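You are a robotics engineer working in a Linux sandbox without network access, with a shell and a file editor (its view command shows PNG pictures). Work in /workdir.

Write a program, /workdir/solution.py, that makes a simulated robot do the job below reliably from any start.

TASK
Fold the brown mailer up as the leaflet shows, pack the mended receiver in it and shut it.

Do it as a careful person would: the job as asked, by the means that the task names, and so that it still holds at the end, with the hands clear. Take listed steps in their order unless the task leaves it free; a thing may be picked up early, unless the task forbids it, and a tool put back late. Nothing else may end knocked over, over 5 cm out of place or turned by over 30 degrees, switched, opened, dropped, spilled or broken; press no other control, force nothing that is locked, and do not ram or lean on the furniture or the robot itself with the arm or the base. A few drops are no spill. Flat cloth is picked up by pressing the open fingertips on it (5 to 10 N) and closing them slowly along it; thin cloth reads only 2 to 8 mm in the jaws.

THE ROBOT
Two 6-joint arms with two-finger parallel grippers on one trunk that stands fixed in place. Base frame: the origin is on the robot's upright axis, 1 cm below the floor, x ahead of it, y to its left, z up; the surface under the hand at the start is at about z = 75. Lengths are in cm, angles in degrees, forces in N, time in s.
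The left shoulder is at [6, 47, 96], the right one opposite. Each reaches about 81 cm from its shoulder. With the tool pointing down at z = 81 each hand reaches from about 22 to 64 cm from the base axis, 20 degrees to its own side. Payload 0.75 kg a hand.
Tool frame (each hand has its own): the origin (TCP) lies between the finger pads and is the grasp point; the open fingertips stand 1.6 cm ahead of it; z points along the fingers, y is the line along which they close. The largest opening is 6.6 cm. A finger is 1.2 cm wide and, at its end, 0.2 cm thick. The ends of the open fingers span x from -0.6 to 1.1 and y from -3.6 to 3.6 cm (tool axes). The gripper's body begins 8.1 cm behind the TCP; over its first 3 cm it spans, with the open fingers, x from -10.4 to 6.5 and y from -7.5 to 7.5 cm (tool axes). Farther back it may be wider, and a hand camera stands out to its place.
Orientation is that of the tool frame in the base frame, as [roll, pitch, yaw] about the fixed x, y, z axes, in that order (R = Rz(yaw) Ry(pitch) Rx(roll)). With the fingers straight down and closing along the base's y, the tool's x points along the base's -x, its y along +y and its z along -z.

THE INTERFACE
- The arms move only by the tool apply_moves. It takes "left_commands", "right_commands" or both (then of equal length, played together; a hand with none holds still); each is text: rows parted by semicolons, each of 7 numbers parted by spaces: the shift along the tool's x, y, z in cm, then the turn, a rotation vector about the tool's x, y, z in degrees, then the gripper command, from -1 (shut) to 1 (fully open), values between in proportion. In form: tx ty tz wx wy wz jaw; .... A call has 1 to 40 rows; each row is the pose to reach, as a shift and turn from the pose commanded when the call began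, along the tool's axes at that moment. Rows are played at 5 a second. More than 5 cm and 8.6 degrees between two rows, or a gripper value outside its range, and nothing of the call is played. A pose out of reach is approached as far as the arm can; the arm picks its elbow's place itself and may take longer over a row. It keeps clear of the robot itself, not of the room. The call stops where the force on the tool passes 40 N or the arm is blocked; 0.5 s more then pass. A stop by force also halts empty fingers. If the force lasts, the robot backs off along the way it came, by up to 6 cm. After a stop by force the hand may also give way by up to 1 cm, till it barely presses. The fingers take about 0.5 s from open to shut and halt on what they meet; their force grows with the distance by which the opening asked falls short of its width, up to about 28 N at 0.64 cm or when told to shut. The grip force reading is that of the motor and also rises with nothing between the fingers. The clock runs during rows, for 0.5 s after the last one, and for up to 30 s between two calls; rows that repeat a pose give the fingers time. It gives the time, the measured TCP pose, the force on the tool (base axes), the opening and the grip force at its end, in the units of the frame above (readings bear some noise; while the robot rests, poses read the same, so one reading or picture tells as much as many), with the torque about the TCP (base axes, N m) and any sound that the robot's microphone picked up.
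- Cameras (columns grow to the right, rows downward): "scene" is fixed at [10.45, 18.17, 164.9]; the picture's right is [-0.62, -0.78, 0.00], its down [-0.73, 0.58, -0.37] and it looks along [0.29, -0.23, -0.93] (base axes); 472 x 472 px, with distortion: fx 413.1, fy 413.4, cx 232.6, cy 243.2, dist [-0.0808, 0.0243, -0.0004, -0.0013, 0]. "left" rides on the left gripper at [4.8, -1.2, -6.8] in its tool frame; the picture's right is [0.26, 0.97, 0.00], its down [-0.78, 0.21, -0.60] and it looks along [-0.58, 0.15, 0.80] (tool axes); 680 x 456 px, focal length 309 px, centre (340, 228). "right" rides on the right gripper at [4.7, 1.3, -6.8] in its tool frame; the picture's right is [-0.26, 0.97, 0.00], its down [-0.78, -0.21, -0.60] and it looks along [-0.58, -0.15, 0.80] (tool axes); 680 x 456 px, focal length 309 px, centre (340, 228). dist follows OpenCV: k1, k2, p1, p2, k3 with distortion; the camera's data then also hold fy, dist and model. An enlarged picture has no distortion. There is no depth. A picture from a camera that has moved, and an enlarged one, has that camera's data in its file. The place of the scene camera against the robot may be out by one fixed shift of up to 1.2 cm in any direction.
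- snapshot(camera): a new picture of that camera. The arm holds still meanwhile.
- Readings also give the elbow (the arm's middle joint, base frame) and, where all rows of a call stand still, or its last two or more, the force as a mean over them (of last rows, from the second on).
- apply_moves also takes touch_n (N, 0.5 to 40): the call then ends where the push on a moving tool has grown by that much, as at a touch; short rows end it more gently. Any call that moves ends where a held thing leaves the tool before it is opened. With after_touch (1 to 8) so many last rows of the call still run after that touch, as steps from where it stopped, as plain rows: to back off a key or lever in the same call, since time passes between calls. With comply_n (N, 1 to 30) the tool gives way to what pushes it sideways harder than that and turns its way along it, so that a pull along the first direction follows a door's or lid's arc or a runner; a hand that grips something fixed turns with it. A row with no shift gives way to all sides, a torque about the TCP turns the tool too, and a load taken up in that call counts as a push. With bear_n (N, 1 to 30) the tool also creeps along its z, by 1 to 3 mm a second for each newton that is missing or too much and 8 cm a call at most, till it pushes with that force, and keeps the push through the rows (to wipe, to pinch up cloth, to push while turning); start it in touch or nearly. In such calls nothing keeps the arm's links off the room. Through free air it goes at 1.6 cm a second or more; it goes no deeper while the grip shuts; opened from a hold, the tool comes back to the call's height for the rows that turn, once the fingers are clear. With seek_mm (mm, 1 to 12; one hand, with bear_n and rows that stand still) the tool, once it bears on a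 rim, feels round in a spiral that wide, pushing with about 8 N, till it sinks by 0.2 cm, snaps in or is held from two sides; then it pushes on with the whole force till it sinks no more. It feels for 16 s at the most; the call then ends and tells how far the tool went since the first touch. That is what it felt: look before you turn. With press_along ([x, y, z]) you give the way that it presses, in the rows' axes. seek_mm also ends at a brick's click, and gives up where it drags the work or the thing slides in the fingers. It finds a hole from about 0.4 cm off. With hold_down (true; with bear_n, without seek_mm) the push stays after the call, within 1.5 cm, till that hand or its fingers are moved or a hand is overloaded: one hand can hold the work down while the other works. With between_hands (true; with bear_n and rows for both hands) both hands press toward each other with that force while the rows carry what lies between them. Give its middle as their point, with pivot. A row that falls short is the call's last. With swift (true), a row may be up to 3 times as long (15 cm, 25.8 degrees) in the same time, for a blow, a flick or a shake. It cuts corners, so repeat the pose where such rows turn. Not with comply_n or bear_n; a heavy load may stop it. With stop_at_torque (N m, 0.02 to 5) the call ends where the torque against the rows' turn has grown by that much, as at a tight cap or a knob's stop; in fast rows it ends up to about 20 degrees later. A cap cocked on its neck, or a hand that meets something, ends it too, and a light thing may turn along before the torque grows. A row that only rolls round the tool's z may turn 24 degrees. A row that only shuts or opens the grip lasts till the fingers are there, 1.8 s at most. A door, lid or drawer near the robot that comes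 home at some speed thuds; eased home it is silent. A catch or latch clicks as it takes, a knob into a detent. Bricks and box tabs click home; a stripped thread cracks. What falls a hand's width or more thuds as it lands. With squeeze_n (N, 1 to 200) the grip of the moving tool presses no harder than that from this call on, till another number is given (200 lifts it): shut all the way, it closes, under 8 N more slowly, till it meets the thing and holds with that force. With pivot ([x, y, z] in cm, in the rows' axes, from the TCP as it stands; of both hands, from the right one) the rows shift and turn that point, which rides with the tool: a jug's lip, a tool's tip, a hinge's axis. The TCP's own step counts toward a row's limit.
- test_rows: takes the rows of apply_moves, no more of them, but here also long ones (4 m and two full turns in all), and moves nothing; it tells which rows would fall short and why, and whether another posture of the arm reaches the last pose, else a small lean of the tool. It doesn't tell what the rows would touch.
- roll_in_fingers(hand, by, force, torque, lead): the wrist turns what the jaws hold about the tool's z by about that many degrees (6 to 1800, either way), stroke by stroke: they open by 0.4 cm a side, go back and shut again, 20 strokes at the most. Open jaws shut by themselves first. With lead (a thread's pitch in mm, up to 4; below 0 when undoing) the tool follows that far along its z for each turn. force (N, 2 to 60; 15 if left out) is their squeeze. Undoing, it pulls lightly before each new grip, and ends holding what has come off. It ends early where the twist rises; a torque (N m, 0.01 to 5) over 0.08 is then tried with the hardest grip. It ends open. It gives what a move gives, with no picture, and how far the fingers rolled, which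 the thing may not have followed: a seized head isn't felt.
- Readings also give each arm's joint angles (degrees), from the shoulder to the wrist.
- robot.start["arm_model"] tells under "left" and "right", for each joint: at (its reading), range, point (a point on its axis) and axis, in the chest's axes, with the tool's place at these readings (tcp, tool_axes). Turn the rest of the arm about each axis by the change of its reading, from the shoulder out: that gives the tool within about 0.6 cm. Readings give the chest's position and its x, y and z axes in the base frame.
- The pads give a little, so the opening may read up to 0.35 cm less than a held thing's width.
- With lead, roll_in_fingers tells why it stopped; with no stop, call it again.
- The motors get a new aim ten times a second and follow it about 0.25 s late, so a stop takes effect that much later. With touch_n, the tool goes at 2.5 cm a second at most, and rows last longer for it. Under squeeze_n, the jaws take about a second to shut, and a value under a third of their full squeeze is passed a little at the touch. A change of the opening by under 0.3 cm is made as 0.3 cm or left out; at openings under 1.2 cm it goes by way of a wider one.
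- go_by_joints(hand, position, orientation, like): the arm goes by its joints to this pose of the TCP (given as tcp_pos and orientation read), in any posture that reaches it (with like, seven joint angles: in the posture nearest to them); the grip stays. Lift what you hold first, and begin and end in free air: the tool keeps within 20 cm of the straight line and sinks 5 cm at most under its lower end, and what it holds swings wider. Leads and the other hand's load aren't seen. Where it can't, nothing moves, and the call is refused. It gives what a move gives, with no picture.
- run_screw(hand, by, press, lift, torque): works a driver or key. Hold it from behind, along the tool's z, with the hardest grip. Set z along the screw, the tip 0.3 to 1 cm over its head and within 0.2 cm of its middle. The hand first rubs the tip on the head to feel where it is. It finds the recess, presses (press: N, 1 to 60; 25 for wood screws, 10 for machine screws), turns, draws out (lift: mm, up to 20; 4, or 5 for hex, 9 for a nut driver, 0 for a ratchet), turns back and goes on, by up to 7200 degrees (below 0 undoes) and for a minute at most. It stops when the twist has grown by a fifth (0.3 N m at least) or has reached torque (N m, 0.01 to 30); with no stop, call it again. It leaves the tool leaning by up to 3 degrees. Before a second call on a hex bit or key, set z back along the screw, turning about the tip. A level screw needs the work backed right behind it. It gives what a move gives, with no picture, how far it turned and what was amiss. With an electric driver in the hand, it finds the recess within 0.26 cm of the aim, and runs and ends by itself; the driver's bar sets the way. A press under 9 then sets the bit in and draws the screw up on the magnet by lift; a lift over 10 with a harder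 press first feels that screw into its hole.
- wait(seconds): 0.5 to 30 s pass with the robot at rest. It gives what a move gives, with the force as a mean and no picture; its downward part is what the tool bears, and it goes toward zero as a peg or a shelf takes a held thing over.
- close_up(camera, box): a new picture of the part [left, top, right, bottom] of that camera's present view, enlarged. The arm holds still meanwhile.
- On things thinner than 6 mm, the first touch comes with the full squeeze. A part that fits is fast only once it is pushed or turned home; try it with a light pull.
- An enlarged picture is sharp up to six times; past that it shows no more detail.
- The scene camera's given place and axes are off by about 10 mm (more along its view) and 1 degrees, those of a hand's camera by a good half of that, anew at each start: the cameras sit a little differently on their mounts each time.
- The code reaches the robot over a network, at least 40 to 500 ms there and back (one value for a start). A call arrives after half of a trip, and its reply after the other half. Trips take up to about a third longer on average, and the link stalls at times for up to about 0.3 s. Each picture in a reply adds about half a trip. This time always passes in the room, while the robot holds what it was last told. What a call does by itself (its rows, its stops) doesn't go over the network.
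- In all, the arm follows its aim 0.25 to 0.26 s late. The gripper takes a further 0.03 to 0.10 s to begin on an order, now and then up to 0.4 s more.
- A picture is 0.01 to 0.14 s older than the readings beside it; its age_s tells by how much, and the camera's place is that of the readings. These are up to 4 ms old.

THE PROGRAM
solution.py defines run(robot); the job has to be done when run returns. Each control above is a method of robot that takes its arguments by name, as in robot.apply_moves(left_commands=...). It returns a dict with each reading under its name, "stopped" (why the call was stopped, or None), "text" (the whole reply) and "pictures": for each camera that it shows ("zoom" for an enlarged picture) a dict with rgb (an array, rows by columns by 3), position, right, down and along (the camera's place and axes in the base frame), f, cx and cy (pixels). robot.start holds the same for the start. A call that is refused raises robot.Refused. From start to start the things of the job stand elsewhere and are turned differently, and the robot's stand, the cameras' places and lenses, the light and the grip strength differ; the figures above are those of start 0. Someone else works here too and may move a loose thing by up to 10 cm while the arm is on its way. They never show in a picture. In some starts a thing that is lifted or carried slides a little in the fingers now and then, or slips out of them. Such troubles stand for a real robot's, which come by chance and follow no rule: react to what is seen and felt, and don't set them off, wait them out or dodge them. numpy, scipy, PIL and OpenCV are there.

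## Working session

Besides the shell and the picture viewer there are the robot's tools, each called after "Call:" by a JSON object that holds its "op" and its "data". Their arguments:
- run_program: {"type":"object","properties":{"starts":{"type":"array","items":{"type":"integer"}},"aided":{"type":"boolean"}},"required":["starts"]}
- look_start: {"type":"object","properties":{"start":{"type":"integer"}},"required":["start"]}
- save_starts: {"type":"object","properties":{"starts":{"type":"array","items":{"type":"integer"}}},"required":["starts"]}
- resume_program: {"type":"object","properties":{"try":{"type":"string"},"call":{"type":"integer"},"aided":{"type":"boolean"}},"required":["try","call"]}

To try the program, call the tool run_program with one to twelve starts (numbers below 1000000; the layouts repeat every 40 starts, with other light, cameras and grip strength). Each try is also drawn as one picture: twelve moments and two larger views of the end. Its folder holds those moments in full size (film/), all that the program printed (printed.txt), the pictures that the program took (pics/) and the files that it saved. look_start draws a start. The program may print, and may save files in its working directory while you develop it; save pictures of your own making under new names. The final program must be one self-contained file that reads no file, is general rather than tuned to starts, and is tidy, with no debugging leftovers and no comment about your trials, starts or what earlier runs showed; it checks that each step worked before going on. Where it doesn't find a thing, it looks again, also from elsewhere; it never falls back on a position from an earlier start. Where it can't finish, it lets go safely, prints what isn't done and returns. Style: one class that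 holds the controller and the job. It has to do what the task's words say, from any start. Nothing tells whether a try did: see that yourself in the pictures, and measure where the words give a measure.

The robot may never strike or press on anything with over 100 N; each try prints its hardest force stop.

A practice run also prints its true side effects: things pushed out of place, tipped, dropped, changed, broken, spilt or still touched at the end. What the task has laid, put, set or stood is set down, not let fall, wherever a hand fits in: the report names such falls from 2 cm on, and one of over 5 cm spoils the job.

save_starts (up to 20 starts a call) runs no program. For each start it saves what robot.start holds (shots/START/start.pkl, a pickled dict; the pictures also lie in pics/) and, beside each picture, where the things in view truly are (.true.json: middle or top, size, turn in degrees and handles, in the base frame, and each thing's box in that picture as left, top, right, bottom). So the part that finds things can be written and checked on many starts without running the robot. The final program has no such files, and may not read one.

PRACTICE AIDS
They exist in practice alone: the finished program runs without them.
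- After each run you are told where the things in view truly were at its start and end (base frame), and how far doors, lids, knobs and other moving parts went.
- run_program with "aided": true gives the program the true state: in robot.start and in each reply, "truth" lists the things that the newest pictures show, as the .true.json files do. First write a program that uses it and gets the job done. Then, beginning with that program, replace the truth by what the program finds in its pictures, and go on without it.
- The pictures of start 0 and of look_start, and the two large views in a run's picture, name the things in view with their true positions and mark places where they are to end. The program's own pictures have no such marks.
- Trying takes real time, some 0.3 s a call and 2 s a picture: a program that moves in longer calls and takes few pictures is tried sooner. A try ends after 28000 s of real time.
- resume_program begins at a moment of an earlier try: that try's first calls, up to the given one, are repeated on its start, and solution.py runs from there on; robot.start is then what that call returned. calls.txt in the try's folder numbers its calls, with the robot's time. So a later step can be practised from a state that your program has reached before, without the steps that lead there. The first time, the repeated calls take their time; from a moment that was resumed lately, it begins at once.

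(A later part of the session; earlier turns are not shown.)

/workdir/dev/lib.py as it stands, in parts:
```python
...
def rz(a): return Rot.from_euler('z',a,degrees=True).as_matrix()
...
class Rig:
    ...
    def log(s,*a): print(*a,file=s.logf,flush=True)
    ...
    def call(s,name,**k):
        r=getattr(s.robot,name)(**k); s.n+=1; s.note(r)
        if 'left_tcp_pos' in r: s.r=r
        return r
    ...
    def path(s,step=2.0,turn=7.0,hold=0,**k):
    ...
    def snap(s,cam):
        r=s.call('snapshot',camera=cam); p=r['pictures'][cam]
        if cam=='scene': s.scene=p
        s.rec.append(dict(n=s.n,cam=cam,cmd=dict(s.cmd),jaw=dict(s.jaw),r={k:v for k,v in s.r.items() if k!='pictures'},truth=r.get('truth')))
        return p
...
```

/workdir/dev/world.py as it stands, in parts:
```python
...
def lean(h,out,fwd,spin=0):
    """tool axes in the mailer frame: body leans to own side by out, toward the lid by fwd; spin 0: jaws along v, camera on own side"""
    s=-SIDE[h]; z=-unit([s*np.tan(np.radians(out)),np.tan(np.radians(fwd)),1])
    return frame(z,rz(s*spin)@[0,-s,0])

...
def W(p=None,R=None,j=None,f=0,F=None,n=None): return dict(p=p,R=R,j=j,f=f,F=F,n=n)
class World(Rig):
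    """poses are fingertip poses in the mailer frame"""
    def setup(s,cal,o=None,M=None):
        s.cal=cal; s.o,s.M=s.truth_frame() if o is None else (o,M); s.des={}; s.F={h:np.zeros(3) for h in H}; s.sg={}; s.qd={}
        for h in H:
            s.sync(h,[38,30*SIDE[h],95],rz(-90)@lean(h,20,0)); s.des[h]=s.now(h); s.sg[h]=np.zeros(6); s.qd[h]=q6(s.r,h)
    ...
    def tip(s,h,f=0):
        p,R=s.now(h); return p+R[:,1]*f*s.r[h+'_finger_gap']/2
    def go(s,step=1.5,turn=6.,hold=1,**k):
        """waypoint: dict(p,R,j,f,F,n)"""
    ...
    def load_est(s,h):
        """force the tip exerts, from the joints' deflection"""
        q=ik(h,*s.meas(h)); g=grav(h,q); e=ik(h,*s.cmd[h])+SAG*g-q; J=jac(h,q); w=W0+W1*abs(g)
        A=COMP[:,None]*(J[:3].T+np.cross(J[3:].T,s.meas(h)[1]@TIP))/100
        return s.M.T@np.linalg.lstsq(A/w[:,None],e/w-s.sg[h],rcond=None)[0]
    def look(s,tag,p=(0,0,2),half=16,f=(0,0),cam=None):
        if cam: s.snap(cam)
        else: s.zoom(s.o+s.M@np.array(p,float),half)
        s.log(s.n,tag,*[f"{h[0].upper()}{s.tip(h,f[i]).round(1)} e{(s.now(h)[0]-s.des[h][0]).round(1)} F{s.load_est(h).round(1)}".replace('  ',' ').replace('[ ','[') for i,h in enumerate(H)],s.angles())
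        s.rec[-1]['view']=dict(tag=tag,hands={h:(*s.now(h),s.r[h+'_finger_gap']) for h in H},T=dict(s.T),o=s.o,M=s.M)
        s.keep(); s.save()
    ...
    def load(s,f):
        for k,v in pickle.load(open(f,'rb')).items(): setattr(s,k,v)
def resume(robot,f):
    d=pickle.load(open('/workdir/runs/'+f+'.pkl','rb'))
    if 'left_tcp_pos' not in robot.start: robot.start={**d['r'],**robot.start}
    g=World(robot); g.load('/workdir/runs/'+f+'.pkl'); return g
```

Call:
{"op": "run_program", "data": {"starts": [21], "aided": true}}

```text
start 21: the program ran to its end; ended at 45 s after 30 calls; force stops 0; side effects: post box is still touched; picture: runs/009_start21/film.png
truly, at the start (base frame, cm): brown mailer middle [37.2, 6.4, 74.3], turned -95.0 degrees; mended receiver middle [53.9, -18.9, 75.3], turned -1.0 degrees; brown mailer inside top [37.6, 6.4, 74.4], turned -95.0 degrees; brown mailer left front ear middle [30.4, 17.2, 74.3], turned to -0.0 degrees (shut 90.0, open 0.0); brown mailer left outer wall middle [38.1, 17.4, 74.3], turned to -0.0 degrees (shut 90.0, open 0.0); brown mailer front wall middle [29.4, 7.1, 74.3], turned to 0.0 degrees (shut 90.0, open 0.0); brown mailer left wall top middle [38.4, 20.3, 74.3], turned to -0.0 degrees (shut 90.0, open 0.0); brown mailer left inner wall middle [38.6, 23.2, 74.3], turned to -0.0 degrees (shut 90.0, open 0.0); brown mailer left back ear middle [45.7, 15.9, 74.3], turned to 0.0 degrees (shut 90.0, open 0.0); brown mailer back wall middle [45.0, 5.7, 74.3], turned to -0.0 degrees (shut 90.0, open 0.0); brown mailer right front ear middle [28.7, -3.1, 74.3], turned to -0.0 degrees (shut 90.0, open 0.0); brown mailer right outer wall middle [36.3, -4.6, 74.3], turned to -0.0 degrees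 (shut 90.0, open 0.0); brown mailer right inner wall middle [35.8, -10.4, 74.3], turned to -0.0 degrees (shut 90.0, open 0.0); brown mailer right wall top middle [36.0, -7.5, 74.3], turned to -0.0 degrees (shut 90.0, open 0.0); brown mailer left lid wing middle [53.4, 14.2, 74.3], turned to 0.0 degrees (shut 90.0, open 0.0); brown mailer right back ear middle [44.0, -4.4, 74.3], turned to 0.0 degrees (shut 90.0, open 0.0)
truly, at the end (base frame, cm): brown mailer middle [37.7, 6.2, 74.3], turned -92.0 degrees; mended receiver middle [53.9, -18.9, 75.3], turned -1.0 degrees; brown mailer inside top [38.1, 6.2, 74.4], turned -92.0 degrees; brown mailer left outer wall middle [38.1, 17.2, 74.3], turned to 0.0 degrees (shut 90.0, open 0.0); brown mailer right front ear middle [29.6, -3.8, 74.3], turned to 0.0 degrees (shut 90.0, open 0.0); brown mailer left wall top middle [38.2, 20.2, 74.3], turned to -0.0 degrees (shut 90.0, open 0.0); brown mailer left back ear middle [45.7, 16.1, 74.3], turned to 0.0 degrees (shut 90.0, open 0.0); brown mailer front wall middle [29.9, 6.5, 74.3], turned to 0.0 degrees (shut 90.0, open 0.0); brown mailer left front ear middle [30.4, 16.7, 74.3], turned to 0.0 degrees (shut 90.0, open 0.0); brown mailer right outer wall middle [37.3, -4.8, 74.3], turned to -0.0 degrees (shut 90.0, open 0.0); brown mailer back wall middle [45.5, 5.9, 74.3], turned to 0.0 degrees (shut 90.0, open 0.0); brown mailer left inner wall middle [38.3, 23.1, 74.3], turned to -0.0 degrees (shut 90.0, open 0.0); brown mailer right wall top middle [37.2, -7.8, 74.3], turned to 0.0 degrees (shut 90.0, open 0.0); brown mailer right inner wall middle [37.1, -10.7, 74.3], turned to -0.0 degrees (shut 90.0, open 0.0); brown mailer left lid wing middle [53.5, 14.7, 74.3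], turned to 0.0 degrees (shut 90.0, open 0.0); brown mailer right back ear middle [45.0, -4.3, 74.3], turned to 0.0 degrees (shut 90.0, open 0.0)
truly, parts that move: brown mailer left front ear turns from 90 (shut) to 0 (open) degrees: -0 at the start, -0 to -0 on the way, 0 at the end; brown mailer left outer wall turns from 90 (shut) to 0 (open) degrees: -0 at the start, -0 to -0 on the way, 0 at the end; brown mailer front wall turns from 90 (shut) to 0 (open) degrees: 0 at the start, 0 to 0 on the way, 0 at the end; brown mailer left wall top turns from 90 (shut) to 0 (open) degrees: -0 at the start, -0 to -0 on the way, -0 at the end; brown mailer left inner wall turns from 90 (shut) to 0 (open) degrees: -0 at the start, -0 to -0 on the way, -0 at the end; brown mailer left back ear turns from 90 (shut) to 0 (open) degrees: 0 at the start, 0 to 0 on the way, 0 at the end; brown mailer back wall turns from 90 (shut) to 0 (open) degrees: -0 at the start, -0 to -0 on the way, 0 at the end; brown mailer right front ear turns from 90 (shut) to 0 (open) degrees: -0 at the start, -0 to -0 on the way, 0 at the end
```

```bash
cd /workdir && ./show 5 340
```

```text
runs/009_start21
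6 down L[-6.  0.9 0.5] e[0.  0.1 -0.1] F[-1.4 -1.5 -15.5] R[6.1 -11.1  0.1] e[0. -0.1 -0.1] F[2.8 -1.  6.2]  | [37.2, 6.3, 74.3] -95.0 t0
8 v-10.45 0.2 L[-5.9 0.9 0.5] e[0.1 0.1 -0.1] F[-1.4 -1.6 -15.7] R[6. -10.5  0.1] e[0. -0. -0.1] F[0.5 -0.1 0.3]  | [37.2, 6.3, 74.3] -95.0 t0
10 v-10.45 0.2 L[-5.9 1.  0.5] e[0.1 0.2 -0.1] F[-1.7 -2.1 -17.9] R[6.2 -9.8 0.2] e[0.2 0.7 0. ] F[2.4 0.8 7.9]  | [37.6, 6.2, 74.3] -92.0 t0
12 v-10.45 0.5 L[-6.  1.  0.5] e[0.  0.2 -0.1] F[-2.1 -2.5 -18.2] R[6.4 -8.4 0.6] e[0.6 2. 0.1] F[1.5 -1.1 3.9]  | [37.7, 6.2, 74.3] -92.0 t0
14 v-10.35 1.2 L[-6.  1.  0.5] e[0.  0.2 -0.1] F[-1.9 -2.3 -18.1] R[6.4 -8.8 1.4] e[0.4 1.5 0.2] F[-0.7 -0.2 -1.8]  | [37.7, 6.2, 74.3] -92.0 t0
16 v-10 2 L[-6.  1.  0.5] e[0.  0.2 -0.1] F[-1.9 -2.3 -18.1] R[6.1 -9.  2. ] e[0.2 1. 0. ] F[-0.4 -0.4 -3.1]  | [37.7, 6.2, 74.3] -92.0 t0
18 v-8.5 2.8 L[-6.  1.  0.5] e[0.  0.2 -0.1] F[-1.9 -2.3 -18.1] R[5.8 -8.5 2.9] e[-0.2 0.  0.1] F[-0.4 0.3 -3.1]  | [37.7, 6.2, 74.3] -92.0 t0
20 v-7 3.3 L[-6.  1.  0.5] e[0.  0.2 -0.1] F[-1.9 -2.3 -18.1] R[6. -7.1 3.3] e[-0. -0.1 0. ] F[-0.9 0.6 -2.2]  | [37.7, 6.2, 74.3] -92.0 t0
22 v-9.5 3.3 L[-6.  1.  0.5] e[0.  0.2 -0.1] F[-1.6 -2. -18. ] R[6. -9.5 3.3] e[0. -0. 0.] F[0.3 -0.1 -1.2]  | [37.7, 6.2, 74.3] -92.0 t0
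24 v-5.3 3.5 L[-6.  1.  0.5] e[0.  0.2 -0.1] F[-2.2 -2.6 -18.3] R[6. -5.4 3.5] e[0. -0.1 -0. ] F[-0.4 0.3 1.2]  | [37.7, 6.2, 74.3] -92.0 t0
26 v-9 3.5 L[-6.  1.  0.5] e[0.  0.2 -0.1] F[-2.2 -2.6 -18.3] R[5.9 -9.  3.6] e[-0.1 0.  0.1] F[-0.3 0.1 -1.2]  | [37.7, 6.2, 74.3] -92.0 t0
28 v-3 3 L[-6.  1.  0.5] e[0.  0.2 -0.1] F[-1.9 -2.3 -18.2] R[6. -3. 3.] e[-0. -0. -0.] F[0.2 -0. -0.2]  | [37.7, 6.2, 74.3] -92.0 t0
30 v-8.5 3 L[-6.  1.  0.5] e[0.  0.2 -0.1] F[-1.9 -2.3 -18.2] R[6.1 -8.5 3.1] e[0.1 0. 0.1] F[1.9 -1.  3. ]  | [37.7, 6.2, 74.3] -92.0 t0
```

View /workdir/tmp/a.png

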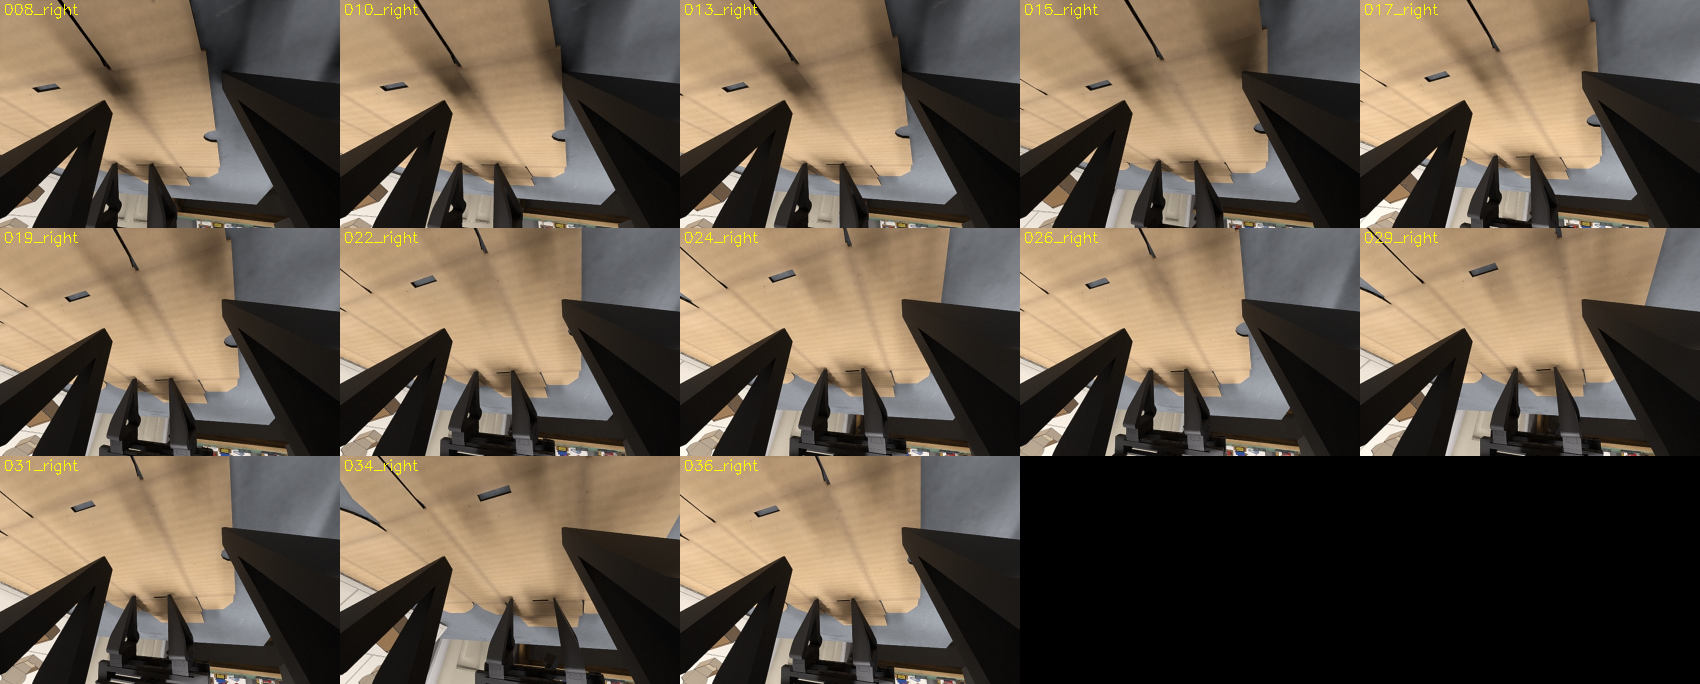

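```bash
cd /workdir && cat > solution.py <<'E'
import sys; sys.path.insert(0,'/workdir/dev')
from world import *
def run(robot):
    g=World(robot); g.setup(pickle.load(open('/workdir/dev/cal21.pkl','rb')),np.array([37.2,6.4,74.12]),rz(-94.8))
    A=lean('left',30,0); B=lean('right',45,0,-90)
    g.go(left=W((-2,5,6),A,1),right=W((13.3,7.3,6),B,1,-1))
    g.go(left=W((-2,5,.55)),right=W((13.3,7.3,1),B,1,-1),step=1)
    g.go(left=W(F=(0,0,-14)),right=W((13.3,7.3,0.1),B,1,-1),step=.4); g.look('down',f=(0,-1),cam='right')
    for u,z,F in ((12.68,.15,1),(12.68,.15,5),(12.68,.4,5),(12.6,1.,4),(12.3,2,2),(11,2.8,0),(10,3.0,0),(13,3.0,0),(8.1,3.5,0),(13,3.5,0),(6,2.5,0),(12,2.5,0)):
        g.go(right=W((u,7.3,z),B,1,-1,(-F,0,0)),step=.3); g.look(f'u{u} {z}',f=(0,-1),cam='right')
E
```

```text
(no output)
```

Call:
{"op": "run_program", "data": {"starts": [21], "aided": true}}

```text
start 21: the program ran to its end; ended at 47 s after 30 calls; force stops 0; side effects: post box is still touched; post box back is still touched; picture: runs/010_start21/film.png
truly, at the start (base frame, cm): brown mailer middle [37.2, 6.4, 74.3], turned -95.0 degrees; mended receiver middle [53.9, -18.9, 75.3], turned -1.0 degrees; brown mailer inside top [37.6, 6.4, 74.4], turned -95.0 degrees; brown mailer left front ear middle [30.4, 17.2, 74.3], turned to -0.0 degrees (shut 90.0, open 0.0); brown mailer left outer wall middle [38.1, 17.4, 74.3], turned to -0.0 degrees (shut 90.0, open 0.0); brown mailer front wall middle [29.4, 7.1, 74.3], turned to 0.0 degrees (shut 90.0, open 0.0); brown mailer left wall top middle [38.4, 20.3, 74.3], turned to -0.0 degrees (shut 90.0, open 0.0); brown mailer left inner wall middle [38.6, 23.2, 74.3], turned to -0.0 degrees (shut 90.0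, open 0.0); brown mailer left back ear middle [45.7, 15.9, 74.3], turned to 0.0 degrees (shut 90.0, open 0.0); brown mailer back wall middle [45.0, 5.7, 74.3], turned to -0.0 degrees (shut 90.0, open 0.0); brown mailer right front ear middle [28.7, -3.1, 74.3], turned to -0.0 degrees (shut 90.0, open 0.0); brown mailer right outer wall middle [36.3, -4.6, 74.3], turned to -0.0 degrees (shut 90.0, open 0.0); brown mailer right inner wall middle [35.8, -10.4, 74.3], turned to -0.0 degrees (shut 90.0, open 0.0); brown mailer right wall top middle [36.0, -7.5, 74.3], turned to -0.0 degrees (shut 90.0, open 0.0); brown mailer left lid wing middle [53.4, 14.2, 74.3], turned to 0.0 degrees (shut 90.0, open 0.0); brown mailer right back ear middle [44.0, -4.4, 74.3], turned to 0.0 degrees (shut 90.0, open 0.0)
truly, at the end (base frame, cm): brown mailer middle [37.2, 6.4, 74.3], turned -95.0 degrees; mended receiver middle [53.9, -18.9, 75.3], turned -1.0 degrees; brown mailer inside top [37.6, 6.4, 74.4], turned -95.0 degrees; brown mailer back wall middle [45.0, 5.8, 74.3], turned to -0.0 degrees (shut 90.0, open 0.0); brown mailer right back ear middle [44.0, -4.4, 74.3], turned to 0.1 degrees (shut 90.0, open 0.0); brown mailer left back ear middle [45.7, 16.0, 74.3], turned to 0.0 degrees (shut 90.0, open 0.0); brown mailer right outer wall middle [36.3, -4.6, 74.3], turned to -0.0 degrees (shut 90.0, open 0.0); brown mailer right wall top middle [36.0, -7.5, 74.3], turned to -0.0 degrees (shut 90.0, open 0.0); brown mailer left outer wall middle [38.1, 17.4, 74.3], turned to 0.0 degrees (shut 90.0, open 0.0); brown mailer right lid wing middle [51.9, -4.0, 74.3], turned to 0.0 degrees (shut 90.0, open 0.0); brown mailer lid middle [52.6, 5.1, 74.3], turned to 0.0 degrees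 (shut 90.0, open 0.0); brown mailer right inner wall middle [35.8, -10.4, 74.3], turned to -0.0 degrees (shut 90.0, open 0.0); brown mailer left lid wing middle [53.4, 14.2, 74.3], turned to 0.0 degrees (shut 90.0, open 0.0); brown mailer left wall top middle [38.4, 20.3, 74.3], turned to -0.0 degrees (shut 90.0, open 0.0); brown mailer front wall middle [29.5, 7.1, 74.3], turned to -0.0 degrees (shut 90.0, open 0.0); brown mailer left front ear middle [30.4, 17.2, 74.3], turned to 0.0 degrees (shut 90.0, open 0.0)
truly, parts that move: brown mailer left front ear turns from 90 (shut) to 0 (open) degrees: -0 at the start, -0 to -0 on the way, 0 at the end; brown mailer left outer wall turns from 90 (shut) to 0 (open) degrees: -0 at the start, -0 to -0 on the way, 0 at the end; brown mailer front wall turns from 90 (shut) to 0 (open) degrees: 0 at the start, 0 to 0 on the way, -0 at the end; brown mailer left wall top turns from 90 (shut) to 0 (open) degrees: -0 at the start, -0 to -0 on the way, -0 at the end; brown mailer left inner wall turns from 90 (shut) to 0 (open) degrees: -0 at the start, -0 to -0 on the way, -0 at the end; brown mailer left back ear turns from 90 (shut) to 0 (open) degrees: 0 at the start, 0 to 0 on the way, 0 at the end; brown mailer back wall turns from 90 (shut) to 0 (open) degrees: -0 at the start, -0 to -0 on the way, -0 at the end; brown mailer right front ear turns from 90 (shut) to 0 (open) degrees: -0 at the start, -0 to -0 on the way, -0 at the end
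```

```bash
cd /workdir && ./show 5 340
```

```text
runs/010_start21
6 down L[-1.9 5.1 0.4] e[0.1 0.1 -0.1] F[-0.2 -0.3 -17. ] R[13.2 7.2 0.2] e[-0.1 -0.1 0.1] F[0.5 -0.2 -0.9]  | [37.2, 6.4, 74.3] -95.0 t0
8 u12.68 0.15 L[-1.9 5.1 0.4] e[0.1 0.1 -0.1] F[-0.3 -0.3 -14.2] R[12.5 7.3 0.2] e[-0.1 0.  0. ] F[-3.5 2.2 6.7]  | [37.2, 6.4, 74.3] -95.0 t0
10 u12.68 0.15 L[-1.9 5.1 0.4] e[0.1 0.1 -0.1] F[-0.4 -0.4 -14.1] R[12.5 7.4 0.2] e[-0.2 0.1 0. ] F[-5.1 0.2 1.2]  | [37.2, 6.4, 74.3] -95.0 t0
12 u12.68 0.4 L[-1.9 5.1 0.4] e[0.1 0.1 -0.1] F[-0.4 -0.4 -14.1] R[12.5 7.3 0.3] e[-0.2 0. -0.1] F[-5.9 0.8 0.2] rbe=1 | [37.2, 6.4, 74.3] -95.0 t0
14 u12.6 1.0 L[-1.9 5.1 0.5] e[0.1 0.1 -0.1] F[-0.4 -0.4 -14. ] R[11.1 5.8 1.5] e[-1.5 -1.6 0.5] F[-1.1 1.2 0.1]  | [37.2, 6.4, 74.3] -95.0 t0
16 u12.3 2 L[-1.9 5.1 0.5] e[0.1 0.1 -0.1] F[-0.2 -0.2 -14. ] R[11.3 6.3 2.3] e[-0.9 -1.  0.4] F[0.3 0.4 -2.5]  | [37.2, 6.4, 74.3] -95.0 t0
18 u11 2.8 L[-1.9 5.1 0.5] e[0.1 0.1 -0.1] F[-0.4 -0.4 -13.9] R[10.9 7.3 2.8] e[-0.1 0. -0. ] F[0.1 0.1 0.7]  | [37.2, 6.4, 74.3] -95.0 t0
20 u10 3.0 L[-1.9 5.1 0.5] e[0.1 0.1 -0.1] F[-0.4 -0.4 -13.9] R[9.9 7.5 2.9] e[-0.1 0.2 -0.1] F[-1.4 0.8 0.2]  | [37.2, 6.4, 74.3] -95.0 t0
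22 u13 3.0 L[-1.9 5.1 0.5] e[0.1 0.1 -0.1] F[-0.2 -0.2 -14. ] R[12.8 7.1 3. ] e[-0.1 -0.2 0. ] F[1.6 -0.8 -2.5]  | [37.2, 6.4, 74.3] -95.0 t0
24 u8.1 3.5 L[-1.9 5.1 0.5] e[0.1 0.1 -0.1] F[-0.2 -0.2 -14. ] R[8.1 7.4 3.5] e[0. 0.1 0. ] F[-1.5 1.  4.9]  | [37.2, 6.4, 74.3] -95.0 t0
26 u13 3.5 L[-1.9 5.1 0.5] e[0.1 0.1 -0.1] F[-0.2 -0.2 -14. ] R[13.1 7.2 3.5] e[0.1 -0.1 0. ] F[-1.5 1. -1.5]  | [37.2, 6.4, 74.3] -95.0 t0
28 u6 2.5 L[-1.9 5.1 0.5] e[0.1 0.1 -0.1] F[-0.2 -0.2 -14. ] R[6.1 7.4 2.5] e[0.1 0.1 0. ] F[-0.3 0. -0.9]  | [37.2, 6.4, 74.3] -95.0 t0
30 u12 2.5 L[-1.9 5.1 0.5] e[0.1 0.1 -0.1] F[-0.2 -0.2 -14. ] R[11.9 7.2 2.6] e[-0.1 -0.  0.1] F[-0.3 0.4 -0.5]  | [37.2, 6.4, 74.3] -95.0 t0
```

View /workdir/tmp/a.png

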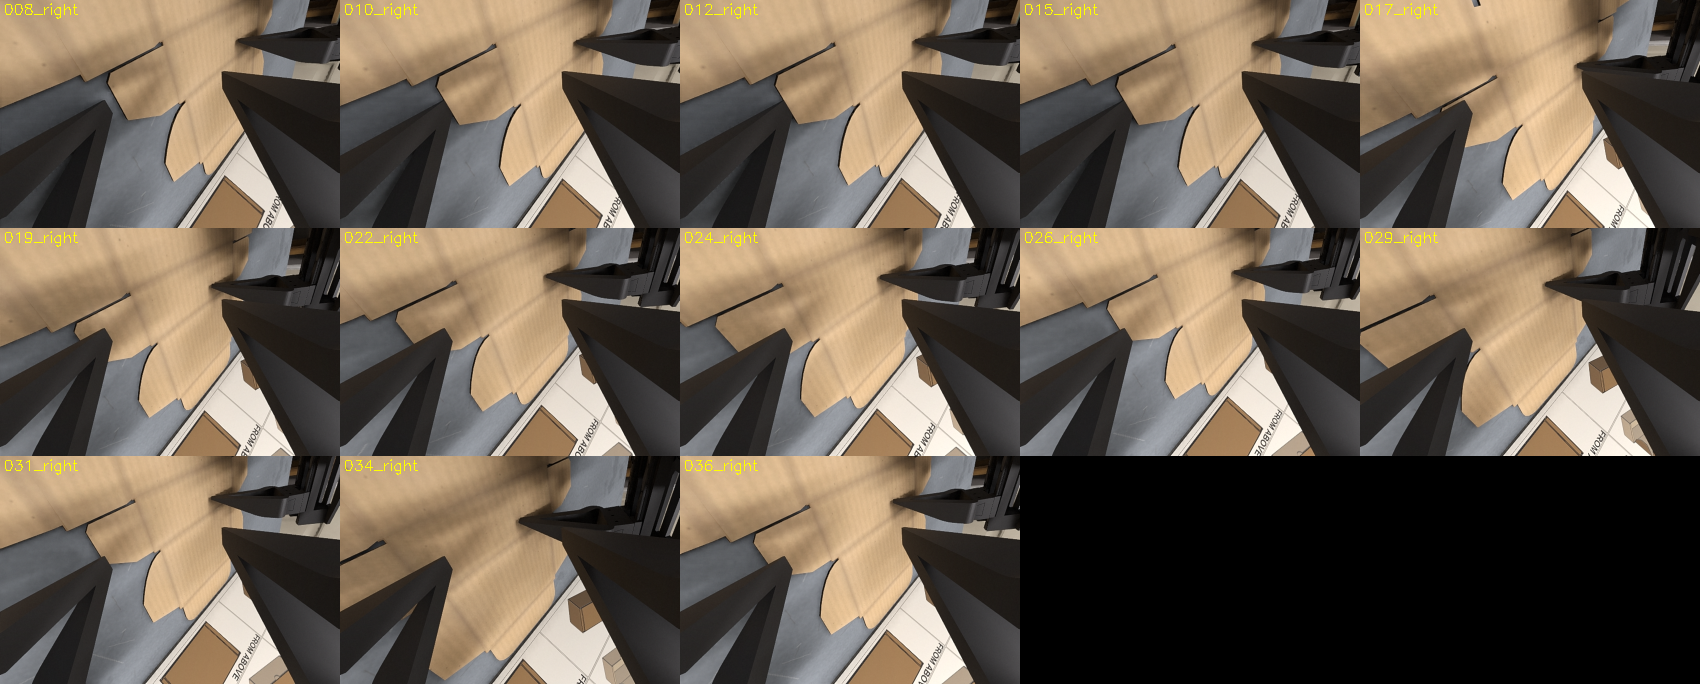

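```bash
cd /workdir && python3 - <<'E'
import pickle
for r in pickle.load(open('runs/010_start21/rec.pkl','rb'))[6:12]:
    T=r.get('truth') or r['r']['truth']
    print(r['n'],'cam' in r,[t['now'] for t in T if 'right back ear' in t['name']])
E
cat > solution.py <<'E'
import sys; sys.path.insert(0,'/workdir/dev')
from world import *
def run(robot):
    g=resume(robot,'010_start21/state6')
    ang=lambda:g.T['brown mailer right back ear']['now']
    for tilt,Fz,F,dz in ((45,-3,5,.12),(20,-2,5,.12),(58,-3,8,.12),(20,-2,5,.8),(45,-2,8,.8)):
        B=lean('right',tilt,0,-90)
        g.go(right=W((13.5,7.3,1.5),B,1,-1,0))
        g.go(right=W((12.8,7.3,.1),B,1,-1,(0,0,Fz)),step=.4); g.snap('right'); z0=g.tip('right',-1)[2]
        g.go(right=W((12.55,7.3,z0),B,1,-1,(-F,0,Fz)),step=.4); g.log('--',tilt,Fz,F,z0,g.tip('right',-1),ang())
        for z in z0+np.arange(0,1.0,dz):
            g.go(right=W((12.55,7.3,z),B,1,-1,(-F,0,0)),hold=0); g.log(round(z,2),g.tip('right',-1),ang())
            if g.tip('right',-1)[0]<12: break
        g.look('end',f=(0,-1),cam='right')
        if ang()>5: break
E
```

```text
9 False [0.1]
10 True [0.1]
11 False [0.7]
12 True [0.7]
13 False [0.1]
14 True [0.1]
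```

Call:
{"op": "resume_program", "data": {"try": "010_start21", "call": 6, "aided": true}}

```text
start 21: the program ran to its end; ended at 34 s after 24 calls; force stops 0; side effects: post box is still touched; post box back is still touched; post box right back ear is still touched; picture: runs/011_start21/film.png
truly, at the start (base frame, cm): brown mailer middle [37.2, 6.4, 74.3], turned -95.0 degrees; mended receiver middle [53.9, -18.9, 75.3], turned -1.0 degrees; brown mailer inside top [37.6, 6.4, 74.4], turned -95.0 degrees; brown mailer left front ear middle [30.4, 17.2, 74.3], turned to -0.0 degrees (shut 90.0, open 0.0); brown mailer left outer wall middle [38.1, 17.4, 74.3], turned to -0.0 degrees (shut 90.0, open 0.0); brown mailer front wall middle [29.4, 7.1, 74.3], turned to 0.0 degrees (shut 90.0, open 0.0); brown mailer left wall top middle [38.4, 20.3, 74.3], turned to -0.0 degrees (shut 90.0, open 0.0); brown mailer left inner wall middle [38.6, 23.2, 74.3], turned to -0.0 degrees (shut 90.0, open 0.0); brown mailer left back ear middle [45.7, 15.9, 74.3], turned to 0.0 degrees (shut 90.0, open 0.0); brown mailer back wall middle [45.0, 5.7, 74.3], turned to -0.0 degrees (shut 90.0, open 0.0); brown mailer right front ear middle [28.7, -3.1, 74.3], turned to -0.0 degrees (shut 90.0, open 0.0); brown mailer right outer wall middle [36.3, -4.6, 74.3], turned to -0.0 degrees (shut 90.0, open 0.0); brown mailer right inner wall middle [35.8, -10.4, 74.3], turned to -0.0 degrees (shut 90.0, open 0.0); brown mailer right wall top middle [36.0, -7.5, 74.3], turned to -0.0 degrees (shut 90.0, open 0.0); brown mailer left lid wing middle [53.4, 14.2, 74.3], turned to 0.0 degrees (shut 90.0, open 0.0); brown mailer right back ear middle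 [44.0, -4.4, 74.3], turned to 0.0 degrees (shut 90.0, open 0.0)
truly, at the end (base frame, cm): brown mailer middle [37.4, 6.5, 74.3], turned -94.0 degrees; mended receiver middle [53.9, -18.9, 75.3], turned -1.0 degrees; brown mailer inside top [37.8, 6.5, 74.4], turned -94.0 degrees; brown mailer right back ear middle [44.3, -4.2, 74.8], turned to 13.8 degrees (shut 90.0, open 0.0); brown mailer back wall middle [45.2, 6.0, 74.3], turned to -0.0 degrees (shut 90.0, open 0.0); brown mailer left back ear middle [45.8, 16.2, 74.3], turned to 0.0 degrees (shut 90.0, open 0.0); brown mailer right outer wall middle [36.6, -4.4, 74.3], turned to 0.0 degrees (shut 90.0, open 0.0); brown mailer right lid wing middle [52.2, -3.7, 74.3], turned to 0.0 degrees (shut 90.0, open 0.0); brown mailer right wall top middle [36.3, -7.4, 74.3], turned to 0.0 degrees (shut 90.0, open 0.0); brown mailer left outer wall middle [38.2, 17.5, 74.3], turned to 0.0 degrees (shut 90.0, open 0.0); brown mailer right inner wall middle [36.1, -10.3, 74.3], turned to 0.0 degrees (shut 90.0, open 0.0); brown mailer lid middle [52.8, 5.4, 74.3], turned to 0.0 degrees (shut 90.0, open 0.0); brown mailer left lid wing middle [53.5, 14.5, 74.3], turned to 0.0 degrees (shut 90.0, open 0.0); brown mailer left wall top middle [38.4, 20.5, 74.3], turned to -0.0 degrees (shut 90.0, open 0.0); brown mailer front wall middle [29.6, 7.1, 74.3], turned to 0.0 degrees (shut 90.0, open 0.0); brown mailer left front ear middle [30.5, 17.3, 74.3], turned to 0.0 degrees (shut 90.0, open 0.0)
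truly, parts that move: brown mailer left front ear turns from 90 (shut) to 0 (open) degrees: -0 at the start, -0 to -0 on the way, 0 at the end; brown mailer left outer wall turns from 90 (shut) to 0 (open) degrees: -0 at the start, -0 to -0 on the way, 0 at the end; brown mailer front wall turns from 90 (shut) to 0 (open) degrees: 0 at the start, 0 to 0 on the way, 0 at the end; brown mailer left wall top turns from 90 (shut) to 0 (open) degrees: -0 at the start, -0 to -0 on the way, -0 at the end; brown mailer left inner wall turns from 90 (shut) to 0 (open) degrees: -0 at the start, -0 to -0 on the way, -0 at the end; brown mailer left back ear turns from 90 (shut) to 0 (open) degrees: 0 at the start, 0 to 0 on the way, 0 at the end; brown mailer back wall turns from 90 (shut) to 0 (open) degrees: -0 at the start, -0 to -0 on the way, -0 at the end; brown mailer right front ear turns from 90 (shut) to 0 (open) degrees: -0 at the start, -0 to -0 on the way, 0 at the end
```

```bash
cd /workdir && ./show 5 340
```

```text
runs/011_start21
-- 45 -3 5 0.1704288718039697 [12.6   7.48  0.15] 0.0
0.17 [12.49  7.47  0.2 ] 0.1
0.29 [12.5   7.42  0.25] 0.8
0.41 [12.5   7.43  0.29] 1.4
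0.53 [12.48  7.38  0.37] 2.5
0.65 [11.24  5.57  0.87] 0.2
16 end L[-1.9 5.1 0.4] e[0.1 0.1 -0.1] F[-0.4 -0.4 -13.9] R[11.2 5.6 0.9] e[-1.3 -1.8 0.2] F[-3.5 2.1 3.7]  | [37.2, 6.4, 74.3] -95.0 t0
-- 20 -2 5 0.03780720910304103 [12.5   7.08  0.06] 0.1
0.04 [12.4   7.23  0.05] 0.2
0.16 [12.38  7.24  0.05] 0.2
0.28 [12.36  7.26  0.05] 0.2
0.4 [12.34  7.25  0.13] 1.0
0.52 [12.34  7.25  0.18] 1.6
0.64 [12.33  7.24  0.41] 4.4
0.76 [12.23  7.3   0.82] 9.6
0.88 [12.23  7.36  0.91] 10.6
1.0 [12.15  7.32  1.13] 13.6
30 end L[-2.1 5.3 0.5] e[-0.1 0.3 -0.1] F[0.4  0. -11.8] R[12.2 7.3 1.1] e[-0.4 -0.  0.2] F[-2. -1.7 6.3] rbe=14 | [37.4, 6.5, 74.3] -94.0 t0
```

```bash
cd /workdir && cat > solution.py <<'E'
import sys; sys.path.insert(0,'/workdir/dev')
from world import *
def run(robot):
    g=resume(robot,'011_start21/state30')
    ang=lambda:g.T['brown mailer right back ear']['now']
    B=lean('right',20,0,-90)
    def arc(a,r,F=0,R=B):
        d=np.array([np.cos(np.radians(a)),0,np.sin(np.radians(a))]); return W(np.array([7.8,7.4,0.05])+r*d,R,1,-1,-F*d)
    def rep(t): g.log(t,g.tip('right',-1),g.load_est('right'),ang(),g.r['clock'])
    g.snap('right')
    for a,F in ((22,4),(32,3),(42,2),(52,1)):
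        g.go(right=arc(a,4.55,F),step=.2,hold=0); rep(a)
    g.look('edge',f=(0,-1),cam='right')
    g.go(right=arc(45,5.6)); rep('released')
    g.call('wait',seconds=5); rep('waited')
    B=lean('right',50,0,-90)
    g.go(right=[arc(5,5.6,0,B),arc(8,3.5,0,B)],step=.5); rep('under')
    for a in (60,75,90,105,120,135,150):
        g.go(right=[arc(b,3.8,0,B) for b in range(30,a+1,15)],step=.7); rep(a)
        if a in (90,135): g.look('held',f=(0,-1),cam='right')
        g.go(right=[arc(b,3.8,0,B) for b in range(a,14,-15)],step=1.5); rep('  released')
    g.call('wait',seconds=20); rep('waited')
    g.look('end',f=(0,-1),cam='right')
E
```

```text
(no output)
```

Call:
{"op": "resume_program", "data": {"try": "011_start21", "call": 30, "aided": true}}

```text
start 21: the program ran to its end; ended at 109 s after 27 calls; force stops 0; side effects: post box is still touched; post box back is still touched; picture: runs/012_start21/film.png
truly, at the start (base frame, cm): brown mailer middle [37.2, 6.4, 74.3], turned -95.0 degrees; mended receiver middle [53.9, -18.9, 75.3], turned -1.0 degrees; brown mailer inside top [37.6, 6.4, 74.4], turned -95.0 degrees; brown mailer left front ear middle [30.4, 17.2, 74.3], turned to -0.0 degrees (shut 90.0, open 0.0); brown mailer left outer wall middle [38.1, 17.4, 74.3], turned to -0.0 degrees (shut 90.0, open 0.0); brown mailer front wall middle [29.4, 7.1, 74.3], turned to 0.0 degrees (shut 90.0, open 0.0); brown mailer left wall top middle [38.4, 20.3, 74.3], turned to -0.0 degrees (shut 90.0, open 0.0); brown mailer left inner wall middle [38.6, 23.2, 74.3], turned to -0.0 degrees (shut 90.0, open 0.0); brown mailer left back ear middle [45.7, 15.9, 74.3], turned to 0.0 degrees (shut 90.0, open 0.0); brown mailer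 back wall middle [45.0, 5.7, 74.3], turned to -0.0 degrees (shut 90.0, open 0.0); brown mailer right front ear middle [28.7, -3.1, 74.3], turned to -0.0 degrees (shut 90.0, open 0.0); brown mailer right outer wall middle [36.3, -4.6, 74.3], turned to -0.0 degrees (shut 90.0, open 0.0); brown mailer right inner wall middle [35.8, -10.4, 74.3], turned to -0.0 degrees (shut 90.0, open 0.0); brown mailer right wall top middle [36.0, -7.5, 74.3], turned to -0.0 degrees (shut 90.0, open 0.0); brown mailer left lid wing middle [53.4, 14.2, 74.3], turned to 0.0 degrees (shut 90.0, open 0.0); brown mailer right back ear middle [44.0, -4.4, 74.3], turned to 0.0 degrees (shut 90.0, open 0.0)
truly, at the end (base frame, cm): brown mailer middle [37.4, 6.5, 74.3], turned -94.0 degrees; mended receiver middle [53.9, -18.9, 75.3], turned -1.0 degrees; brown mailer inside top [37.8, 6.5, 74.4], turned -94.0 degrees; brown mailer right back ear middle [44.4, -2.5, 76.5], turned to 78.1 degrees (shut 90.0, open 0.0); brown mailer back wall middle [45.2, 6.0, 74.3], turned to -0.0 degrees (shut 90.0, open 0.0); brown mailer left back ear middle [45.8, 16.2, 74.3], turned to 0.0 degrees (shut 90.0, open 0.0); brown mailer right outer wall middle [36.6, -4.4, 74.3], turned to -0.0 degrees (shut 90.0, open 0.0); brown mailer right wall top middle [36.3, -7.4, 74.3], turned to 0.0 degrees (shut 90.0, open 0.0); brown mailer right lid wing middle [52.2, -3.7, 74.3], turned to 0.0 degrees (shut 90.0, open 0.0); brown mailer left outer wall middle [38.2, 17.5, 74.3], turned to 0.0 degrees (shut 90.0, open 0.0); brown mailer right inner wall middle [36.1, -10.3, 74.3], turned to -0.0 degrees (shut 90.0, open 0.0); brown mailer lid middle [52.8, 5.4, 74.3], turned to 0.0 degrees (shut 90.0, open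 0.0); brown mailer left lid wing middle [53.5, 14.5, 74.3], turned to 0.0 degrees (shut 90.0, open 0.0); brown mailer left wall top middle [38.4, 20.5, 74.3], turned to -0.0 degrees (shut 90.0, open 0.0); brown mailer front wall middle [29.6, 7.1, 74.3], turned to 0.0 degrees (shut 90.0, open 0.0); brown mailer left front ear middle [30.5, 17.3, 74.3], turned to 0.0 degrees (shut 90.0, open 0.0)
truly, parts that move: brown mailer left front ear turns from 90 (shut) to 0 (open) degrees: -0 at the start, -0 to -0 on the way, 0 at the end; brown mailer left outer wall turns from 90 (shut) to 0 (open) degrees: -0 at the start, -0 to -0 on the way, 0 at the end; brown mailer front wall turns from 90 (shut) to 0 (open) degrees: 0 at the start, 0 to 0 on the way, 0 at the end; brown mailer left wall top turns from 90 (shut) to 0 (open) degrees: -0 at the start, -0 to -0 on the way, -0 at the end; brown mailer left inner wall turns from 90 (shut) to 0 (open) degrees: -0 at the start, -0 to -0 on the way, -0 at the end; brown mailer left back ear turns from 90 (shut) to 0 (open) degrees: 0 at the start, 0 to 0 on the way, 0 at the end; brown mailer back wall turns from 90 (shut) to 0 (open) degrees: -0 at the start, -0 to -0 on the way, -0 at the end; brown mailer right front ear turns from 90 (shut) to 0 (open) degrees: -0 at the start, -0 to -0 on the way, 0 at the end
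```

```bash
cd /workdir && ./show 5 340; head -3 runs/011_start21/calls.txt;  tail -1 runs/011_start21/calls.txt
```

```text
runs/012_start21
22 [11.92  7.32  1.93] [-3.29 -0.02  3.4 ] 23.5 35.8
32 [11.74  7.33  2.3 ] [-2.79  0.16 -1.94] 28.8 37.2
42 [11.2   7.34  3.13] [-1.88  0.37  0.91] 40.9 38.6
52 [10.65  7.32  3.69] [ 0.44 -0.61  4.94] 50.4 40.0
36 edge L[-2.1 5.3 0.4] e[-0.1 0.3 -0.1] F[0.5  0. -11.9] R[10.7 7.3 3.7] e[0.1 -0.1 0. ] F[0.4 -0.6 4.9] rbe=50 | [37.4, 6.5, 74.3] -94.0 t0
released [11.72  7.19  4.11] [ 1.15 -0.58 -1.13] 21.4 41.1
waited [11.72  7.19  4.12] [ 1.11 -0.56 -1.14] 21.4 46.7
under [11.27  7.44  0.43] [-1.44  0.9  -0.98] 21.4 49.9
60 [9.86 7.39 3.32] [-2.28  1.37  0.18] 56.5 52.1
  released [11.56  7.22  0.99] [ 0.9  -0.76 -2.89] 26.0 53.7
75 [8.87 7.55 3.49] [ 2.78 -2.31 -5.41] 71.5 56.1
  released [11.56  7.06  0.9 ] [ 3.99 -2.84 -3.84] 34.2 57.9
90 [8.02 7.74 3.78] [-1.7   0.46 -2.92] 86.0 60.6
45 held L[-2.1 5.3 0.4] e[-0.1 0.3 -0.1] F[0.2 -0.2 -11.8] R[8. 7.7 3.8] e[0.2 0.3 -0.1] F[-1.7 0.5 -2.9] rbe=86 | [37.4, 6.5, 74.3] -94.0 t0
  released [11.41  7.32  1.08] [ 0.33 -0.14 -0.44] 42.0 62.7
105 [7.05 7.52 3.57] [ 3.2  -2.5  -4.25] 101.7 65.9
  released [11.49  7.33  0.78] [-2.82  1.96 -0.87] 50.6 68.1
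120 [6.25 7.59 3.47] [-1.52  0.38 -2.68] 114.7 71.7
  released [11.63  7.27  1.  ] [-2.59  1.73 -0.65] 58.1 74.1
135 [5.28 7.59 2.76] [ 0.82 -0.9  -2.68] 134.1 78.1
52 held L[-2.1 5.3 0.4] e[-0.1 0.3 -0.1] F[0.4 -0. -11.9] R[5.3 7.6 2.8] e[0.2 0.2 0. ] F[0.8 -0.9 -2.7] rbe=134 | [37.4, 6.5, 74.3] -94.0 t0
  released [11.56  7.35  0.82] [ 2.44 -1.95 -2.42] 69.1 80.8
150 [4.63 7.56 2.02] [ 0.39 -0.54 -2.19] 150.7 85.2
  released [11.56  7.08  0.99] [ 5.94 -4.14 -2.44] 78.1 88.0
waited [11.57  7.07  0.98] [ 6.17 -4.29 -2.51] 78.1 108.6
57 end L[-2.1 5.3 0.4] e[-0.1 0.3 -0.1] F[0.4 -0. -11.9] R[11.6 7.1 1. ] e[0.1 -0.3 -0.1] F[6.2 -4.3 -2.5] rbe=78 | [37.4, 6.5, 74.3] -94.0 t0
1 2.5 s go_by_joints
2 5.1 s go_by_joints
3 9.7 s apply_moves
30 33.8 s snapshot
```

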